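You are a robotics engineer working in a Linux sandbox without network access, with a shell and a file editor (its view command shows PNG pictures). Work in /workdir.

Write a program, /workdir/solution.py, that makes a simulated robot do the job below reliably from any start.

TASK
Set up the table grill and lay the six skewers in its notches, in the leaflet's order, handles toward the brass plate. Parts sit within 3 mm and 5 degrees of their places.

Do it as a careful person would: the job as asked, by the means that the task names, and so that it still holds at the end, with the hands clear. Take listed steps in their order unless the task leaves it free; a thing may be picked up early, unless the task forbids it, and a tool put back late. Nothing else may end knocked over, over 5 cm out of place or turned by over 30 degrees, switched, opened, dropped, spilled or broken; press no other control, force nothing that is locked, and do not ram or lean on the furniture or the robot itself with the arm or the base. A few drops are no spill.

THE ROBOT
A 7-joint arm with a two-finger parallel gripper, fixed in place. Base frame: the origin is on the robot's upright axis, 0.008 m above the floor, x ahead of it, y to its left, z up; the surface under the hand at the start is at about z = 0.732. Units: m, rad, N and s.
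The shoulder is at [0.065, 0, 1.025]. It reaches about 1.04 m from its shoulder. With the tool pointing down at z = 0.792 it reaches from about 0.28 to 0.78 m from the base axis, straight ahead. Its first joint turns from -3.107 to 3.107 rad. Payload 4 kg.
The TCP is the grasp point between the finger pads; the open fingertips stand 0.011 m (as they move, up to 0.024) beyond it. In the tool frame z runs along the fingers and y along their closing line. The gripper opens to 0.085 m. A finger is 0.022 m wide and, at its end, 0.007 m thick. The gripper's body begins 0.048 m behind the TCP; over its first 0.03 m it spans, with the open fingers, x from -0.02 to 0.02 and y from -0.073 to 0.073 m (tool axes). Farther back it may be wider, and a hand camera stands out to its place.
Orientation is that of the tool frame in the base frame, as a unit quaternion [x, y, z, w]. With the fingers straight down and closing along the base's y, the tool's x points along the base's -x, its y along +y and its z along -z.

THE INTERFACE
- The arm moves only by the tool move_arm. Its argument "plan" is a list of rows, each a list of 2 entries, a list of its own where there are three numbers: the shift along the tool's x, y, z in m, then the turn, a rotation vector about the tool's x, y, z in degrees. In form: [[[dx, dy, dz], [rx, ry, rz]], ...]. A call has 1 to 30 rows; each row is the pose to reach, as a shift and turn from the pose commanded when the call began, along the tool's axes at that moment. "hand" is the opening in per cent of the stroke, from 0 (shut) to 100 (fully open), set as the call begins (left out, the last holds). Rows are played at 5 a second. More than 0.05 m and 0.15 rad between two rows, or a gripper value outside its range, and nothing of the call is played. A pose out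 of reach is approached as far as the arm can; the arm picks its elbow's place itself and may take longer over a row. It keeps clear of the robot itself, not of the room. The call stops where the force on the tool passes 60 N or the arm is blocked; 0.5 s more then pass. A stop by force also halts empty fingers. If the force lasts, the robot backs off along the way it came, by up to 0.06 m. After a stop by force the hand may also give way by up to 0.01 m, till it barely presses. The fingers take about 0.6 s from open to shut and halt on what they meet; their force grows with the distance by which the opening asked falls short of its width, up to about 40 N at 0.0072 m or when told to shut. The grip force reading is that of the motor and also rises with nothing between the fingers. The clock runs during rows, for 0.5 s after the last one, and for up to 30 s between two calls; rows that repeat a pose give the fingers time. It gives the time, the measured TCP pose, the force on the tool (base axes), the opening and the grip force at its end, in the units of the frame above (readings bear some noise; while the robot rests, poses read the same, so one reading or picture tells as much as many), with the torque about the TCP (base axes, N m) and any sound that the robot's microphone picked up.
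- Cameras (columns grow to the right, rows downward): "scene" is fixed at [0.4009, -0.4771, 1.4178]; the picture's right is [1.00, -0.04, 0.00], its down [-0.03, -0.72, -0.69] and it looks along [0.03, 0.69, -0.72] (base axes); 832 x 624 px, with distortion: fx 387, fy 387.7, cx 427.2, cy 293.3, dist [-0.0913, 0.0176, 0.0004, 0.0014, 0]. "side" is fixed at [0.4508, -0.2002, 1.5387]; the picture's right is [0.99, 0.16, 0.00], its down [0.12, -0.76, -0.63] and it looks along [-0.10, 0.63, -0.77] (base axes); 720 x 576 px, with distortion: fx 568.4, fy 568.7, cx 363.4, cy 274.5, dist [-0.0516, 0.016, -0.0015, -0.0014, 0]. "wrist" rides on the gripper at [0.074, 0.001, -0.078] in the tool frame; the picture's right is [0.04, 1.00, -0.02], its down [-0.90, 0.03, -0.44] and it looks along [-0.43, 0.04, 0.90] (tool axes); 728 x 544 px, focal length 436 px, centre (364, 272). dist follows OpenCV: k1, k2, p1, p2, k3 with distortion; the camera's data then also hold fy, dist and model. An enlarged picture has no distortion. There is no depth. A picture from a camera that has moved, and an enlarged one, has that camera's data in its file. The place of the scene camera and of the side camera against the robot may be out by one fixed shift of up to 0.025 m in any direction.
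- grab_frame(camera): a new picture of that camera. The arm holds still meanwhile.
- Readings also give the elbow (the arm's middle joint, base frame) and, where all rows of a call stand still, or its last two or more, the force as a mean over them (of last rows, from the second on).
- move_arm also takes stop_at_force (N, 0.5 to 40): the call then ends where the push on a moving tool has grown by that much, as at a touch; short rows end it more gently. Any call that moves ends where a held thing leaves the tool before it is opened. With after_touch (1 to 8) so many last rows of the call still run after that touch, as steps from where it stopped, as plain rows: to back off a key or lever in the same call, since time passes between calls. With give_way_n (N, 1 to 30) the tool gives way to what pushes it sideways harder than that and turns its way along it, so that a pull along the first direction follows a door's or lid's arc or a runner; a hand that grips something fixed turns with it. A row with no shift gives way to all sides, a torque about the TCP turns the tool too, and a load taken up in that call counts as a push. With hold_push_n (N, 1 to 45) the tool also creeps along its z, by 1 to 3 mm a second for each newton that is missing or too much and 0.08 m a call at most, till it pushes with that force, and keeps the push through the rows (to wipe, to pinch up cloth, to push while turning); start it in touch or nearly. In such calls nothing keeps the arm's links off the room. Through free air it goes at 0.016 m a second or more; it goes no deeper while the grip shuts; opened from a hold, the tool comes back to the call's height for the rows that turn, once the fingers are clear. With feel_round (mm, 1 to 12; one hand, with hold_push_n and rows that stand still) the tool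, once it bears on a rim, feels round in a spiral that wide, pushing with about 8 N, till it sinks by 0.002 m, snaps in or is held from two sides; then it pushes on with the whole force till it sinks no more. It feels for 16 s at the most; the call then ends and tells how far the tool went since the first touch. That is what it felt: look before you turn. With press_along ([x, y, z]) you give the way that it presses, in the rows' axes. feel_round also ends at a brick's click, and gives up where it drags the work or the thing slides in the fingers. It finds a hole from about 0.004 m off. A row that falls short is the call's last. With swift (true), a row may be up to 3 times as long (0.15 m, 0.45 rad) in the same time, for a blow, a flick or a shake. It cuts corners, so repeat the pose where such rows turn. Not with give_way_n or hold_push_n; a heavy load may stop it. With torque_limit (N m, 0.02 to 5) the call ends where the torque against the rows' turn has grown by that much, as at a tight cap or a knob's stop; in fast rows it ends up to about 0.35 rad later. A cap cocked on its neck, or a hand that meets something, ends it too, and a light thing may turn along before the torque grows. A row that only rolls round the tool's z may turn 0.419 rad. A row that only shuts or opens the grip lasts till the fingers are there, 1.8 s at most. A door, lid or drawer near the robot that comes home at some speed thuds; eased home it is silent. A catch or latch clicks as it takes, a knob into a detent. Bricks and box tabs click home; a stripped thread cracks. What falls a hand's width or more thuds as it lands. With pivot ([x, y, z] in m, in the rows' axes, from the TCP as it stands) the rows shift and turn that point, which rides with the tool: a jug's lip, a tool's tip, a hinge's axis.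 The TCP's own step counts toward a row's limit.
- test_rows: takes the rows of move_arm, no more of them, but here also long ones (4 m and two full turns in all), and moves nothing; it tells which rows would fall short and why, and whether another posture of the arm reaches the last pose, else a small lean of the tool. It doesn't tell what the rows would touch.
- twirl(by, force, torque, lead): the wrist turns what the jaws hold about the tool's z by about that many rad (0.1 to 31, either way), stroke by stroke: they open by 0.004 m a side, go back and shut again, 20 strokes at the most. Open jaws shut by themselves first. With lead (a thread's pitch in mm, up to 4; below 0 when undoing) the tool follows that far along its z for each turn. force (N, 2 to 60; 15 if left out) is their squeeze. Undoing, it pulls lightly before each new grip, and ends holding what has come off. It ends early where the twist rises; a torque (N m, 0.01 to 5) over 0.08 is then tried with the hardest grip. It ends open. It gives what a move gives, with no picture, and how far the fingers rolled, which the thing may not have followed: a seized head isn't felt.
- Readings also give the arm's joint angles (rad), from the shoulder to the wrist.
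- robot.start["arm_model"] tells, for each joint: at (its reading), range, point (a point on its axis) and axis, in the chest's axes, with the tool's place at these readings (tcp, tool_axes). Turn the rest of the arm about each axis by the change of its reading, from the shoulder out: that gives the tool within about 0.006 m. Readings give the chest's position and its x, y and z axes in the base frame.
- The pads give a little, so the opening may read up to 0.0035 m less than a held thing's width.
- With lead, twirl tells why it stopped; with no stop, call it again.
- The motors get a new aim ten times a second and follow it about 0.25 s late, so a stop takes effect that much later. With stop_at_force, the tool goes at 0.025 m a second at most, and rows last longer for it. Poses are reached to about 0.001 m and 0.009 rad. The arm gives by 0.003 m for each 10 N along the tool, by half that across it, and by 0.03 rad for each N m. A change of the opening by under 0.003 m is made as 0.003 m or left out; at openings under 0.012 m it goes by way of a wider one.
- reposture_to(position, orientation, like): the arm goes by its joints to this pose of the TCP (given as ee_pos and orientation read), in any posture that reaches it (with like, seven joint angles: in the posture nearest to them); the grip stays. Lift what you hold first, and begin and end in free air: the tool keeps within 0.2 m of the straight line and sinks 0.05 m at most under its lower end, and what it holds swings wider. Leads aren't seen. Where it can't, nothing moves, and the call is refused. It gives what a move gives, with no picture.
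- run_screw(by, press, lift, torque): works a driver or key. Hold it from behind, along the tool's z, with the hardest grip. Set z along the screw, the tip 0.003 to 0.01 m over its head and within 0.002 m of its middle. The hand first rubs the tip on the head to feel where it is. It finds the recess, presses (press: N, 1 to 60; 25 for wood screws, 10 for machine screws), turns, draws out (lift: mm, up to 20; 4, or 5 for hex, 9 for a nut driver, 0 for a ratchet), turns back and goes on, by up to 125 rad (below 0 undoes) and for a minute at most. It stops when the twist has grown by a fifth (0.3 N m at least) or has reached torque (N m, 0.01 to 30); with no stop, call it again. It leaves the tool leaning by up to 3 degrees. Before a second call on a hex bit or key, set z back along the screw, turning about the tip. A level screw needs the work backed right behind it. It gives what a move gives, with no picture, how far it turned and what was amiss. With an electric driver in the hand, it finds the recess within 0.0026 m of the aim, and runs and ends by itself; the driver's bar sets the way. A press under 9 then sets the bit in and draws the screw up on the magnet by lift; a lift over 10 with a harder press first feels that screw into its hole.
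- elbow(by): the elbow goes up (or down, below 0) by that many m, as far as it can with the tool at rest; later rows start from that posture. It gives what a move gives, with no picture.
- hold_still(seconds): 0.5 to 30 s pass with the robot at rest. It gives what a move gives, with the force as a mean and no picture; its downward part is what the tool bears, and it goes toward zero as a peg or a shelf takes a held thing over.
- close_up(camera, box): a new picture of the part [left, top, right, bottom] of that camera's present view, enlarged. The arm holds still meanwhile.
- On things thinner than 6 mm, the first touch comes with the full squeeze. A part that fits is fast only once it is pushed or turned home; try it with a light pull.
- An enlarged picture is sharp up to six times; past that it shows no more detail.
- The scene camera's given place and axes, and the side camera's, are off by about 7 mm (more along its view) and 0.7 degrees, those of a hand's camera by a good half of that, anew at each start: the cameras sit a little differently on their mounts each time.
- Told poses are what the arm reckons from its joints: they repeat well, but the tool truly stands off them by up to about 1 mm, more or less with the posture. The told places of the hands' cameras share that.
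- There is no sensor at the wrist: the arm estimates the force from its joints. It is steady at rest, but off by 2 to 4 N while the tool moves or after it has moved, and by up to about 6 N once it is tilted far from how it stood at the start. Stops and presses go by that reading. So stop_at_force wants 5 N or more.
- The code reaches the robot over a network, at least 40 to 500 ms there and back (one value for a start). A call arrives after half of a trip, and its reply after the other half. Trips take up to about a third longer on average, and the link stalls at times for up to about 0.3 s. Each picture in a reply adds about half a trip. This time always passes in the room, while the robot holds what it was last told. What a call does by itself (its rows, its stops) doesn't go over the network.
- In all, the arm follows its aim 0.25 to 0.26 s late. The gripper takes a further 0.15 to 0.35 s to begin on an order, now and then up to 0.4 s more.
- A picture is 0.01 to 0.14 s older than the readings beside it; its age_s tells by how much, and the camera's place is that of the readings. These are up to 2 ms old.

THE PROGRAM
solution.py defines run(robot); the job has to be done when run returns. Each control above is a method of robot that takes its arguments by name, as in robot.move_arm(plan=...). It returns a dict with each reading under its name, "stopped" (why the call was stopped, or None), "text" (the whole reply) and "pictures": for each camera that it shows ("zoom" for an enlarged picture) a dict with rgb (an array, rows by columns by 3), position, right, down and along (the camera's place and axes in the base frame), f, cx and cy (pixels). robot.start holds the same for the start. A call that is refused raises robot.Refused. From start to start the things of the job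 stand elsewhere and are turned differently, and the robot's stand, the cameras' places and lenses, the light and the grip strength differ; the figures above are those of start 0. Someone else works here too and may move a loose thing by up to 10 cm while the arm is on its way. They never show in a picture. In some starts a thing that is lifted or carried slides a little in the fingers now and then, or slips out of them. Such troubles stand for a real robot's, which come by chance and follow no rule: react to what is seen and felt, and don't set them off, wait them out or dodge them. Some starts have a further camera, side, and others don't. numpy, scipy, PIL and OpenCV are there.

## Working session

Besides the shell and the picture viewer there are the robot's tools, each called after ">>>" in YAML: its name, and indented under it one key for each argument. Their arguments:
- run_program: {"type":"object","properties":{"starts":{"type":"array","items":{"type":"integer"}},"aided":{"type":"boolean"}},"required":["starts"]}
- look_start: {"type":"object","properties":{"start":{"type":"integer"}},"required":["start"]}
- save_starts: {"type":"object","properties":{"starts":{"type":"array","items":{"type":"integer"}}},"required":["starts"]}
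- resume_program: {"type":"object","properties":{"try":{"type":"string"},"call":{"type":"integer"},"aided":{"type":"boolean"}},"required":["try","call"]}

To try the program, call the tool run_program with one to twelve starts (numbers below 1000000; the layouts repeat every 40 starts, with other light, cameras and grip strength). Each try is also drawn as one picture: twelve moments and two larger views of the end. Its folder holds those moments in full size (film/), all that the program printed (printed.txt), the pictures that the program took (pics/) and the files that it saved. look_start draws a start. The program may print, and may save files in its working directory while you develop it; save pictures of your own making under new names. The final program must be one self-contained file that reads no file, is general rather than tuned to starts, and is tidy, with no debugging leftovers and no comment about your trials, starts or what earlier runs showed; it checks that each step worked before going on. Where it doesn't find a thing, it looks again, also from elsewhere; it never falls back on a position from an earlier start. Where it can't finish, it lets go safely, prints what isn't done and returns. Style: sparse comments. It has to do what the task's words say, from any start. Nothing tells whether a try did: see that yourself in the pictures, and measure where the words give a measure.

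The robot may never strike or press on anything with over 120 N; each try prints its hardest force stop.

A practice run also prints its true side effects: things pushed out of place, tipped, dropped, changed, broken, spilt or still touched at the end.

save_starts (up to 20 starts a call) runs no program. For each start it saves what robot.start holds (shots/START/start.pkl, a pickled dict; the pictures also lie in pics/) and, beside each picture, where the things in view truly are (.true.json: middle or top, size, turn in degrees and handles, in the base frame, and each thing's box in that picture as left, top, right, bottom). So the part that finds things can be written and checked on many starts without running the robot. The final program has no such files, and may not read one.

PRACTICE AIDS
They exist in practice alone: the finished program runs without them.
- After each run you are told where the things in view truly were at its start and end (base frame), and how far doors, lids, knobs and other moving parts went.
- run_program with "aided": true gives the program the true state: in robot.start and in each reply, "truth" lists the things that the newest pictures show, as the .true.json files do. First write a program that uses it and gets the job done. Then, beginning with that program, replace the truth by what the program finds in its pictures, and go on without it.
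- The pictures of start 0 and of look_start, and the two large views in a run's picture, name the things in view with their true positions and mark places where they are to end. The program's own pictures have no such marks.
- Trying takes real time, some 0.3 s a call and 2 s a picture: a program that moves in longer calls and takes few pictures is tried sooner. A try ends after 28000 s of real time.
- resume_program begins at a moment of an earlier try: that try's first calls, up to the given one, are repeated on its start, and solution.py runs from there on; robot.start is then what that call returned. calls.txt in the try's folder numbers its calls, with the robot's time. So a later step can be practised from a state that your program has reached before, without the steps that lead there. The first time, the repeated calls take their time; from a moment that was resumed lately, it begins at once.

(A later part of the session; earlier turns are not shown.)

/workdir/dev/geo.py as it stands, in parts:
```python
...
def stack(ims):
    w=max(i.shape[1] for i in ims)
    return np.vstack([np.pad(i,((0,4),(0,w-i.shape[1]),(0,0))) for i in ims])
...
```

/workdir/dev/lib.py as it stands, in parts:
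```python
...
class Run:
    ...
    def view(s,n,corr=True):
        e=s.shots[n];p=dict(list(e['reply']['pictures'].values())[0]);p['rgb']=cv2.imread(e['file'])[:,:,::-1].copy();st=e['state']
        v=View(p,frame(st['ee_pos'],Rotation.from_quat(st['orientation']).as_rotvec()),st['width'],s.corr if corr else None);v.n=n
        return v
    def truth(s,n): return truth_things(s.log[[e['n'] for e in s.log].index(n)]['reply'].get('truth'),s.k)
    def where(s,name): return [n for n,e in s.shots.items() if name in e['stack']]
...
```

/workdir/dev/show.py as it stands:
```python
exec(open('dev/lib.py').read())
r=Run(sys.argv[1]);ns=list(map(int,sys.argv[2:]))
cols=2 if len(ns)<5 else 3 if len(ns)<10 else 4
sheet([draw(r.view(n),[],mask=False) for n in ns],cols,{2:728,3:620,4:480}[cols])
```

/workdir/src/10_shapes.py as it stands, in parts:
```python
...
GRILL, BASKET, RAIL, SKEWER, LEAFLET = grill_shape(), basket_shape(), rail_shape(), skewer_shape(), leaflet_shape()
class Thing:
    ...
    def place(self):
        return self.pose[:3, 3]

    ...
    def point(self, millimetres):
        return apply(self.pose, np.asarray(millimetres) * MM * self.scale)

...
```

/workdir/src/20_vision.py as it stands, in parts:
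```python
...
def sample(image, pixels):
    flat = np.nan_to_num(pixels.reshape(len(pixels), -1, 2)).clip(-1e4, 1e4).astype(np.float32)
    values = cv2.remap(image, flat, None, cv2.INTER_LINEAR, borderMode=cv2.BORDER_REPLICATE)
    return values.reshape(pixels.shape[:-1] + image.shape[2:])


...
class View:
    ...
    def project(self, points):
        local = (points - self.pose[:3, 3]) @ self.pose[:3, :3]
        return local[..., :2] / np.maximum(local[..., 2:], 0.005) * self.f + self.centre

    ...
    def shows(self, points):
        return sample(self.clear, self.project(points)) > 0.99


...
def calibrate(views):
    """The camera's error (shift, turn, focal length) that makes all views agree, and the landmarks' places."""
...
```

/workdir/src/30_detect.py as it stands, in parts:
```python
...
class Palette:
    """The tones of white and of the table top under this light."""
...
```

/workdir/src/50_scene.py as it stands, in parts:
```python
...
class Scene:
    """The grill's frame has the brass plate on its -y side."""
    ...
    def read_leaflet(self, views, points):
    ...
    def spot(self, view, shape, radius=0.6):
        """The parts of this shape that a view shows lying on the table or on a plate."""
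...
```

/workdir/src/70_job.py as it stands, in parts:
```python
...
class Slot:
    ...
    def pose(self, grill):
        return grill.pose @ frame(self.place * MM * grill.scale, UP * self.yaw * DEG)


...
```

>>> run_program:
  starts: [4,22]
  aided: true

```text
start 4: the program ran to its end; ended at 413 s after 280 calls; force stops 0; side effects: skewer kefta1 broken; picture: runs/009_start4/film.png
truly, at the start (base frame, m): table grill middle [0.413, 0.387, 0.782], turned -34.0 degrees; charcoal basket middle [0.106, 0.421, 0.765], turned -14.0 degrees; charcoal basket middle [0.502, 0.061, 0.765], turned -46.0 degrees; notched rail middle [0.23, 0.288, 0.754], turned -28.0 degrees; notched rail middle [0.34, 0.275, 0.754], turned -49.0 degrees; mince skewer middle [0.265, 0.534, 0.756], turned 116.0 degrees; chicken skewer middle [0.249, 0.595, 0.756], turned 140.0 degrees; pepper skewer middle [0.55, 0.263, 0.756], turned -54.0 degrees; mince skewer middle [0.627, 0.198, 0.756], turned 136.0 degrees; chicken skewer middle [0.188, 0.614, 0.756], turned -59.0 degrees; pepper skewer middle [0.604, 0.253, 0.756], turned 139.0 degrees; oblong plate middle [0.249, 0.586, 0.745], turned -47.0 degrees
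truly, at the end (base frame, m): table grill middle [0.413, 0.387, 0.782], turned -34.0 degrees; charcoal basket middle [0.106, 0.421, 0.765], turned -14.0 degrees; charcoal basket middle [0.502, 0.061, 0.765], turned -46.0 degrees; notched rail middle [0.23, 0.288, 0.754], turned -28.0 degrees; notched rail middle [0.34, 0.275, 0.754], turned -49.0 degrees; mince skewer middle [0.265, 0.534, 0.756], turned 116.0 degrees; chicken skewer middle [0.25, 0.596, 0.756], turned 140.0 degrees; pepper skewer middle [0.551, 0.263, 0.756], turned -54.0 degrees; mince skewer middle [0.627, 0.198, 0.756], turned 136.0 degrees; chicken skewer middle [0.187, 0.614, 0.756], turned -59.0 degrees; pepper skewer middle [0.604, 0.253, 0.756], turned 139.0 degrees; oblong plate middle [0.602, 0.232, 0.745], turned -41.0 degrees; crescent pastry middle [0.862, 0.104, 0.757], turned -43.0 degrees; round biscuit middle [0.826, 0.037, 0.756], turned -28.0 degrees; long blue dish middle [0.826, 0.037, 0.746], turned -28.0 degrees; triangle pastry middle [0.792, -0.023, 0.756], turned -16.0 degrees
real 328 s, cpu 20 s, 280 calls

start 22: the program ran to its end; ended at 482 s after 291 calls; force stops 0; side effects: none; picture: runs/009_start22/film.png
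truly, at the start (base frame, m): table grill middle [0.469, 0.221, 0.784], turned -39.0 degrees; charcoal basket middle [0.222, 0.32, 0.767], turned -63.0 degrees; charcoal basket middle [0.521, -0.152, 0.767], turned -59.0 degrees; notched rail middle [0.414, 0.135, 0.756], turned -48.0 degrees; notched rail middle [0.318, 0.107, 0.756], turned -64.0 degrees; mince skewer middle [0.382, 0.447, 0.757], turned 119.0 degrees; chicken skewer middle [0.335, 0.507, 0.757], turned 124.0 degrees; pepper skewer middle [0.389, 0.406, 0.757], turned -60.0 degrees; mince skewer middle [0.632, 0.006, 0.757], turned 127.0 degrees; chicken skewer middle [0.667, -0.044, 0.757], turned -43.0 degrees; pepper skewer middle [0.715, -0.066, 0.757], turned -56.0 degrees; oblong plate middle [0.683, -0.034, 0.747], turned -60.0 degrees; triangle pastry middle [0.615, -0.291, 0.757], turned -58.0 degrees; round biscuit middle [0.687, -0.266, 0.759], turned -70.0 degrees; long blue dish middle [0.687, -0.266, 0.748], turned -70.0 degrees
truly, at the end (base frame, m): table grill middle [0.469, 0.221, 0.784], turned -39.0 degrees; charcoal basket middle [0.222, 0.32, 0.767], turned -63.0 degrees; charcoal basket middle [0.521, -0.152, 0.767], turned -59.0 degrees; notched rail middle [0.414, 0.135, 0.756], turned -48.0 degrees; notched rail middle [0.318, 0.107, 0.756], turned -64.0 degrees; mince skewer middle [0.383, 0.447, 0.757], turned 119.0 degrees; chicken skewer middle [0.335, 0.507, 0.757], turned 124.0 degrees; pepper skewer middle [0.39, 0.406, 0.757], turned -60.0 degrees; mince skewer middle [0.66, 0.003, 0.757], turned 117.0 degrees; chicken skewer middle [0.667, -0.044, 0.757], turned -43.0 degrees; pepper skewer middle [0.714, -0.066, 0.757], turned -56.0 degrees; oblong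 plate middle [0.683, -0.034, 0.747], turned -60.0 degrees; round biscuit middle [0.687, -0.266, 0.759], turned -70.0 degrees; long blue dish middle [0.687, -0.266, 0.748], turned -70.0 degrees; crescent pastry middle [0.767, -0.238, 0.758], turned -85.0 degrees; triangle pastry middle [0.615, -0.291, 0.757], turned -58.0 degrees
real 363 s, cpu 30 s, 291 calls
```

```bash
cd /workdir && cat runs/009_*/dbg.txt | grep -v '^   ' | cut -c1-200
```

```text
[3] grill [((0.27), (0.39), (1.0)), ((0.27), (0.49), (1.0)), ((0.26), (0.42), (1.0))]
[5] grill [((0.47), (0.88), (0.68)), ((0.41), (0.65), (0.73)), ((0.27), (0.41), (1.0))]
[7] grill [((0.37), (0.88), (0.6)), ((0.27), (0.54), (0.75)), ((0.25), (0.53), (0.78))]
[9] grill [((0.22), (0.24), (0.69)), ((0.22), (0.38), (0.56)), ((0.21), (0.25), (0.83))]
[12] grill [((0.23), (0.44), (0.62)), ((0.23), (0.39), (0.67)), ((0.21), (0.34), (0.66))]
[14] grill [((0.22), (0.36), (0.66)), ((0.22), (0.23), (0.97)), ((0.21), (0.28), (0.72))]
[34] calib 209 [ 0.8 -0.8 -0.5  4.3  1.7 -5.3 -1.4] [(0.87), (0.87), (0.87), (0.87)] grill s0.87 v1.00 err[-1.2  0.1 -1.3  0.3]
[34] brass 0.5912698412698413 1.0 [0.11 0.38 0.45 0.5 ]
[34] loose
[34] leaflet [(0.68), (0.65), (0.42), (0.17)] 0.9294064763832642 0.40727884375613943 ['mcpmcp', 'mcpmcp', 'mcpmNN', 'NNNNNN']
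[40] == chicken s0.75 v0.73 err[-0.5 -0.  -0.5  0.2] k 0.930 [0. 0. 0.] [0.1 0.4 0.3]
[44] 11 11.2 0.1 -> 11.2 0.1 rise 1 tilt 0
[51] 10 10.8 1.8 -> 10.8 1.9 rise 8 tilt 7
[55] STOP stopped in row 1: the held thing left the tool; the commanded pose is now the measured one ['grip', 'play']
[58] 9 10.4 6.7 -> 10.4 6.5 rise 17 tilt 0
[65] 8 10.4 7.9 -> 10.4 8.0 rise 16 tilt 0
[72] 7 10.0 21.3 -> 10.0 21.8 rise 16 tilt 0
[79] 6 10.0 24.1 -> 10.0 24.0 rise 17 tilt 0
[86] 5 10.0 20.6 -> 10.0 20.3 rise 16 tilt 0
[97] == pepper s0.77 v0.73 err[-1.3  0.1 -0.5 -0.3] k 0.930 [0. 0. 0.] [-0.4  0.5  0.4]
[101] 11 11.2 0.1 -> 11.2 0.0 rise 1 tilt 0
[108] 10 10.8 1.4 -> 10.8 1.1 rise 8 tilt 7
[113] STOP stopped in row 2: the held thing left the tool; the commanded pose is now the measured one ['move', 'play']
[115] 9 10.0 39.2 -> 10.8 5.3 rise 1 tilt 0
[122] 8 10.4 17.9 -> 10.4 17.9 rise 14 tilt 0
[129] 7 10.4 21.9 -> 10.4 23.0 rise 16 tilt 0
[136] 6 10.4 23.3 -> 10.4 23.2 rise 16 tilt 0
[143] 5 10.4 25.5 -> 10.4 25.4 rise 17 tilt 0
[154] == mince s0.13 v1.00 err[ 23.6 -15.5  -1.5   8.3] tilt2 k 0.930 [0. 0. 0.] [-0.2  0.1 -1.3]
[158] 11 11.2 0.0 -> 11.2 0.0 rise 1 tilt 0
[165] 10 10.4 0.1 -> 10.4 0.1 rise 1 tilt 0
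[172] 9 8.8 0.1 -> 8.8 0.1 rise 1 tilt 0
[179] 8 8.0 0.1 -> 8.0 0.1 rise 1 tilt 0
[186] 7 6.0 0.0 -> 6.0 0.1 rise 1 tilt 0
[193] 6 6.0 0.2 -> 6.0 0.0 rise 1 tilt 0
[200] 5 4.0 0.0 -> 4.0 0.1 rise 1 tilt 0
[211] == chicken s0.76 v1.00 err[-0.4  0.1 -0.5 -0.3] k 0.930 [0. 0. 0.] [-0.1  0.   0.1]
[215] 10 10.8 1.5 -> 10.8 2.1 rise 8 tilt 7
[220] STOP stopped in row 4: the held thing left the tool; the commanded pose is now the measured one ['move', 'play']
[222] 9 10.4 31.8 -> 10.0 0.0 rise 1 tilt 0
[229] 8 10.0 7.4 -> 10.0 7.1 rise 16 tilt 0
[239] == mince s0.74 v1.00 err[-0.7 -0.5 -0.5 -0. ] k 0.930 [0. 0. 0.] [0.1 0.5 0.2]
[243] 10 10.8 1.1 -> 10.8 0.6 rise 8 tilt 7
[250] 9 10.0 2.9 -> 10.0 2.4 rise 16 tilt 0
[257] 8 9.6 5.8 -> 9.6 5.3 rise 16 tilt 0
[268] == pepper s0.84 v0.76 err[-1.8  0.1 -0.5  0.3] k 0.930 [0. 0. 0.] [-0.6 -0.5  0.1]
[272] 10 10.8 2.8 -> 10.8 3.0 rise 16 tilt 0
[279] 9 10.8 4.8 -> 10.8 5.5 rise 16 tilt 0
[286] 8 10.8 6.3 -> 10.8 6.5 rise 16 tilt 0
[3] grill [((0.61), (0.93), (0.97)), ((0.51), (0.64), (0.9)), ((0.49), (0.59), (1.0))]
[23] calib 454 [ 2.2 -1.9 -2.9  2.2 -0.8 -7.7  1.5] [(0.7), (0.88), (0.88), (0.27)] grill s0.88 v1.00 err[-0.1  0.2 -0.2 -0.1]
[23] brass 0.7857142857142857 1.0 [0.19 0.59 0.71 0.79]
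[23] loose
[23] leaflet [(0.75), (0.67), (0.74), (0.28)] 0.9208430255118631 0.4063101691269568 ['mcpmcp', 'mcpmcp', 'mcpmcp', 'NNNNNN']
[29] == pepper s0.78 v0.83 err[-0.3 -0.8 -0.5  0. ] k 0.926 [ 0. -6.  0.] [-0.4  0.3 -0.1]
[33] 11 10.7 0.4 -> 10.7 0.7 rise 7 tilt 7
[40] 10 10.7 2.1 -> 10.7 2.4 rise 16 tilt 0
[47] 9 10.7 4.6 -> 10.7 4.4 rise 15 tilt 0
[54] 8 10.5 17.0 -> 10.5 17.3 rise 15 tilt 0
[61] 7 10.5 19.9 -> 10.5 20.1 rise 15 tilt 0
[68] 6 10.5 18.6 -> 10.5 18.5 rise 15 tilt 0
[75] 5 10.5 21.9 -> 10.5 22.2 rise 15 tilt 0
[86] == chicken s0.72 v0.87 err[-0.8 -0.4 -0.5 -0.4] k 0.926 [0. 0. 0.] [-0.3 -0.3  0.3]
[90] 11 11.2 0.0 -> 11.2 0.1 rise 1 tilt 0
[97] 10 10.7 1.6 -> 10.7 1.2 rise 7 tilt 6
[101] STOP stopped in row 1: the held thing left the tool; the commanded pose is now the measured one ['grip', 'play']
[104] 9 14.0 1.7 -> 9.5 0.1 rise 1 tilt 0
[111] 8 10.5 6.9 -> 10.5 6.3 rise 15 tilt 0
[118] 7 10.0 18.9 -> 10.0 18.4 rise 15 tilt 0
[125] 6 10.0 22.2 -> 10.0 22.2 rise 16 tilt 0
[132] 5 10.0 23.3 -> 10.0 23.6 rise 15 tilt 0
[143] == pepper s0.70 v0.82 err[-1.5 -0.4 -0.5  0.3] k 0.926 [0. 0. 0.] [ 0.4 -0.1 -0.5]
[147] 10 10.7 1.4 -> 10.7 0.6 rise 7 tilt 7
[151] STOP stopped in row 1: the held thing left the tool; the commanded pose is now the measured one ['grip', 'play']
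[154] 9 18.5 0.1 -> 9.5 0.1 rise 1 tilt 0
[161] 8 10.0 6.3 -> 10.0 6.5 rise 15 tilt 0
[172] == chicken s0.70 v0.79 err[-0.3  0.5 -0.5 -0.2] k 0.926 [0. 0. 0.] [-0.1  0.2  0.4]
[176] 10 10.7 2.0 -> 10.7 2.1 rise 7 tilt 7
[180] STOP stopped in row 1: the held thing left the tool; the commanded pose is now the measured one ['grip', 'play']
[183] 9 10.7 7.1 -> 10.7 6.0 rise 16 tilt 0
[190] 8 10.7 6.8 -> 10.7 6.8 rise 16 tilt 0
[200] == mince s0.70 v0.87 err[-1.   0.  -0.5  0.3] k 0.926 [0. 0. 0.] [0.1 0.1 0.2]
[204] 11 10.7 0.8 -> 10.7 0.4 rise 8 tilt 7
[211] 10 10.5 2.1 -> 10.5 2.3 rise 7 tilt 7
[218] 9 9.5 3.8 -> 9.5 3.7 rise 16 tilt 0
[225] 8 8.8 11.4 -> 8.8 11.1 rise 15 tilt 0
[232] 7 8.0 13.5 -> 8.0 13.9 rise 16 tilt 0
[239] 6 8.5 6.8 -> 8.5 6.8 rise 15 tilt 0
[246] 5 7.5 15.2 -> 7.5 15.2 rise 16 tilt 0
[257] == mince s0.75 v0.85 err[-1.3  0.6 -0.5  0.2] k 0.926 [0. 0. 0.] [-0.4 -0.1 -0.6]
[261] 10 10.7 1.3 -> 10.7 0.7 rise 7 tilt 7
[265] STOP stopped in row 1: the held thing left the tool; the commanded pose is now the measured one ['grip', 'play']
[268] 9 11.2 1.9 -> 8.5 0.8 rise 6 tilt 6
[275] 8 8.0 1.7 -> 8.0 1.7 rise 7 tilt 7
```

```bash
cd /workdir && cat > /tmp/v.py <<'E'
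exec(open('dev/lib.py').read())
def width(v,t):
    out=[]
    for x in (-30,-26,-22):
        ys=np.arange(-16,16,0.05)
        P=t.point([(x,y,0) for y in ys])
        c=sample(v.tones,v.project(P))
        s=c[:,1] if t.kind=='mince' else c[:,2]
        m=np.median(s[280:360]);b=np.r_[s[:30],s[-30:]].min()
        out.append((s>(m+b)/2).sum()*.05)
    return np.mean(out)
for d in ('runs/009_start4','runs/009_start22'):
    r=Run(d);last=None
    for n,e in r.shots.items():
        if e['stack']!=['look']: continue
        v=r.view(n)
        if v.opening>0.05: continue
        t=min([t for t in r.truth(n) if t.shape is SKEWER],key=lambda t:np.linalg.norm(t.point((-100,0,0))[:2]-v.tool[:2,3]))
        key=(t.kind,tuple(t.place.round(1)))
        if key!=last: print('\n',d[-7:],t.kind,t.raw['centre'],end=': ');last=key
        print(('[%.1f]' if v.opening<0.015 else '%.1f')%width(v,t),end=' ')
E
python /tmp/v.py
```

```text
 _start4 pepper [0.55, 0.263, 0.756]: 20.6 [20.0] 20.9 [20.6] 21.0 [20.6] 20.9 [19.8] 20.4 [19.8] 20.4 [19.3] 20.5 [19.7] 20.8 
 _start4 chicken [0.249, 0.595, 0.756]: 17.2 [19.8] 28.8 [20.4] 24.9 [17.1] 18.5 [16.0] 9.2 [17.4] 14.1 [25.5] 17.4 [26.7] 23.3 
 _start4 pepper [0.604, 0.253, 0.756]: 10.9 [15.2] 6.1 [16.3] 13.2 [13.2] 21.1 
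 _start4 chicken [0.188, 0.614, 0.756]: 22.1 [22.4] 22.1 [21.7] 22.2 [22.4] 22.4 
 _start4 mince [0.265, 0.534, 0.756]: 26.0 [17.8] 24.7 [15.8] 24.6 [27.0] 22.2 [22.0] 26.6 [19.5] 22.6 [30.5] 28.8 [18.2] 19.2 
 _start4 mince [0.627, 0.198, 0.756]: 15.0 [21.2] 21.5 [12.2] 12.2 [14.2] 11.1 
 start22 chicken [0.667, -0.044, 0.757]: 20.4 [20.3] 20.4 [20.3] 20.4 [19.1] 20.1 [19.1] 20.2 [19.0] 20.1 [18.7] 19.7 [18.6] 19.6 
 start22 pepper [0.389, 0.406, 0.757]: 20.4 [20.4] 20.8 [21.1] 21.1 [20.1] 20.7 [19.9] 20.7 [19.4] 20.3 [19.5] 20.8 [19.8] 20.5 
 start22 mince [0.661, 0.003, 0.758]: 24.7 [28.4] 23.9 [29.0] 24.2 [25.5] 24.6 [27.5] 24.7 [28.3] 21.4 [30.5] 23.3 [28.1] 22.2 
 start22 chicken [0.335, 0.507, 0.757]: 21.3 [20.6] 21.4 [18.2] 19.8 [18.6] 19.4 
 start22 mince [0.382, 0.447, 0.757]: 19.1 [18.0] 19.0 [17.4] 19.0 [15.8] 18.9 
 start22 pepper [0.715, -0.066, 0.757]: 23.4 [21.5] 21.1 [21.5] 22.1 [21.7] 21.9 
```

```bash
cd /workdir && python dev/show.py runs/009_start4 200 218 221 225 228 232 235 246 249 257 268 278
```

```text
(no output)
```

View /workdir/view/a.jpg

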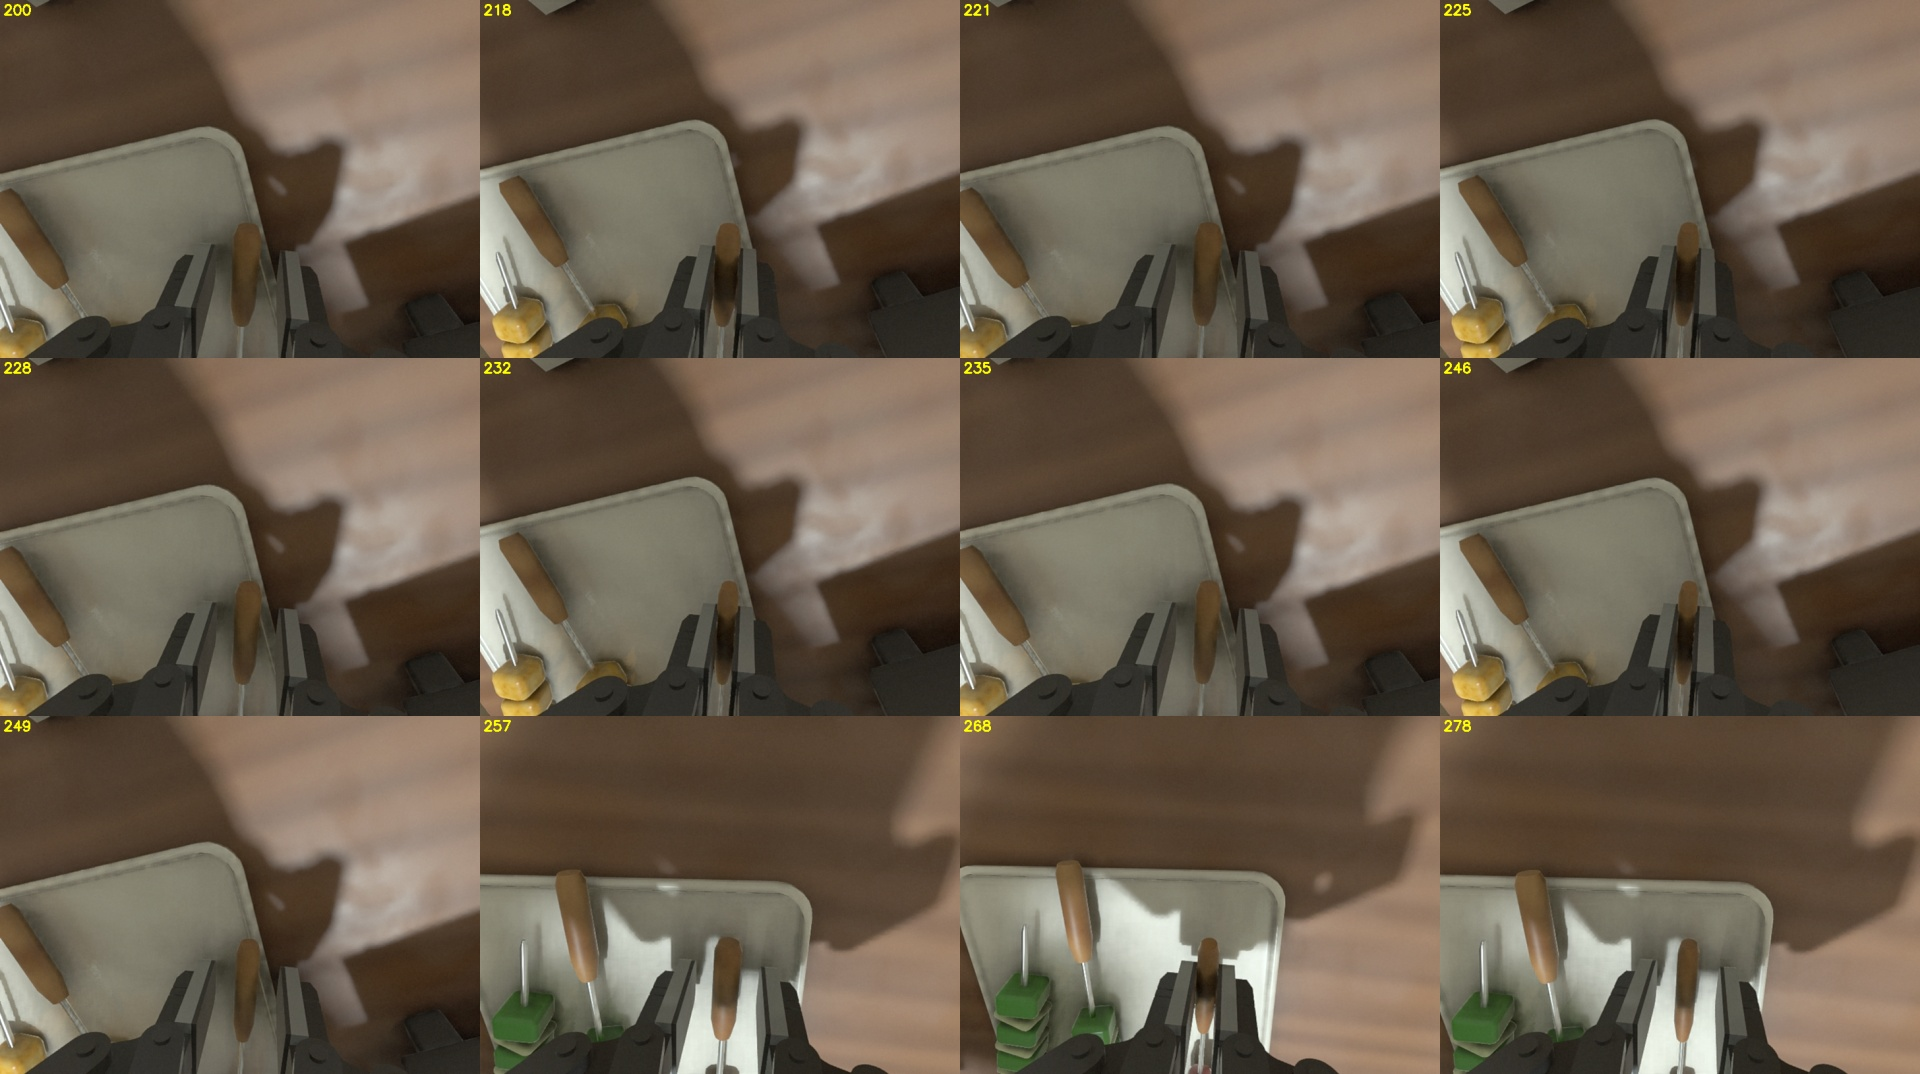

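```bash
cd /workdir
cat > /tmp/v.py <<'E'
exec(open('dev/lib.py').read())
acc=[];sk={}
for d in ('runs/009_start4','runs/009_start22','runs/006_start0'):
    r=Run(d);V=[r.view(n,False) for n in r.where('measure')]
    C,P=calibrate(V)
    class A: pass
    s=Scene(None);s.table=r.z;s.scale=r.k;s.grill=[t for t in r.truth(0) if t.shape is GRILL][0];s.palette=Palette(V[:3],r.z)
    s.read_leaflet(V[6:],P)
    g=np.stack(np.meshgrid(np.arange(-160,160,.25),np.arange(100,-140,-.25),[0]),-1)[:,:,0]
    for v in V[6:9]:
        if v.shows(s.leaflet.point(g[::20,::20])).mean()>.99: acc.append(sample(v.rgb,v.project(s.leaflet.point(g))).astype(float))
    g=np.stack(np.meshgrid(np.arange(-20,20,.25),np.arange(100,-140,-.25),[0]),-1)[:,:,0][...,[1,0,2]]
    for n in r.where('locate'):
        v=r.view(n)
        for t in s.spot(v,SKEWER):
            if np.linalg.norm((t.point((-25,0,0))-v.pose[:3,3])[:2])<.03: sk[(d,n)]=sample(v.rgb,v.project(t.point(g)))
im=np.hstack([np.mean(acc,0).astype(np.uint8)[:,400:]]+list(sk.values()))[:,:,::-1].copy()
for y in (76,63.5,39,0,-39,-63.5,-76,-126): im[int((100-y)*4),::3]=(255,0,0)
cv2.imwrite('view/a.jpg',im)
E
python /tmp/v.py
```

```text
leaflet [np.float64(0.75), np.float64(0.67), np.float64(0.74), np.float64(0.28)] 0.9208430255118631 0.4063101691269568 ['mcpmcp', 'mcpmcp', 'mcpmcp', 'NNNNNN']
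leaflet [np.float64(0.69), np.float64(0.66), np.float64(0.43), np.float64(0.17)] 0.9291130766536273 0.40726175776296997 ['mcpmcp', 'mcpmcp', 'mcpmNN', 'NNNNNN']
leaflet [np.float64(0.68), np.float64(0.7), np.float64(0.69), np.float64(0.36)] 0.934659611156464 0.4071645733507356 ['mcpmcp', 'mcpmcp', 'mcpmcp', 'Ncpmcp']
```

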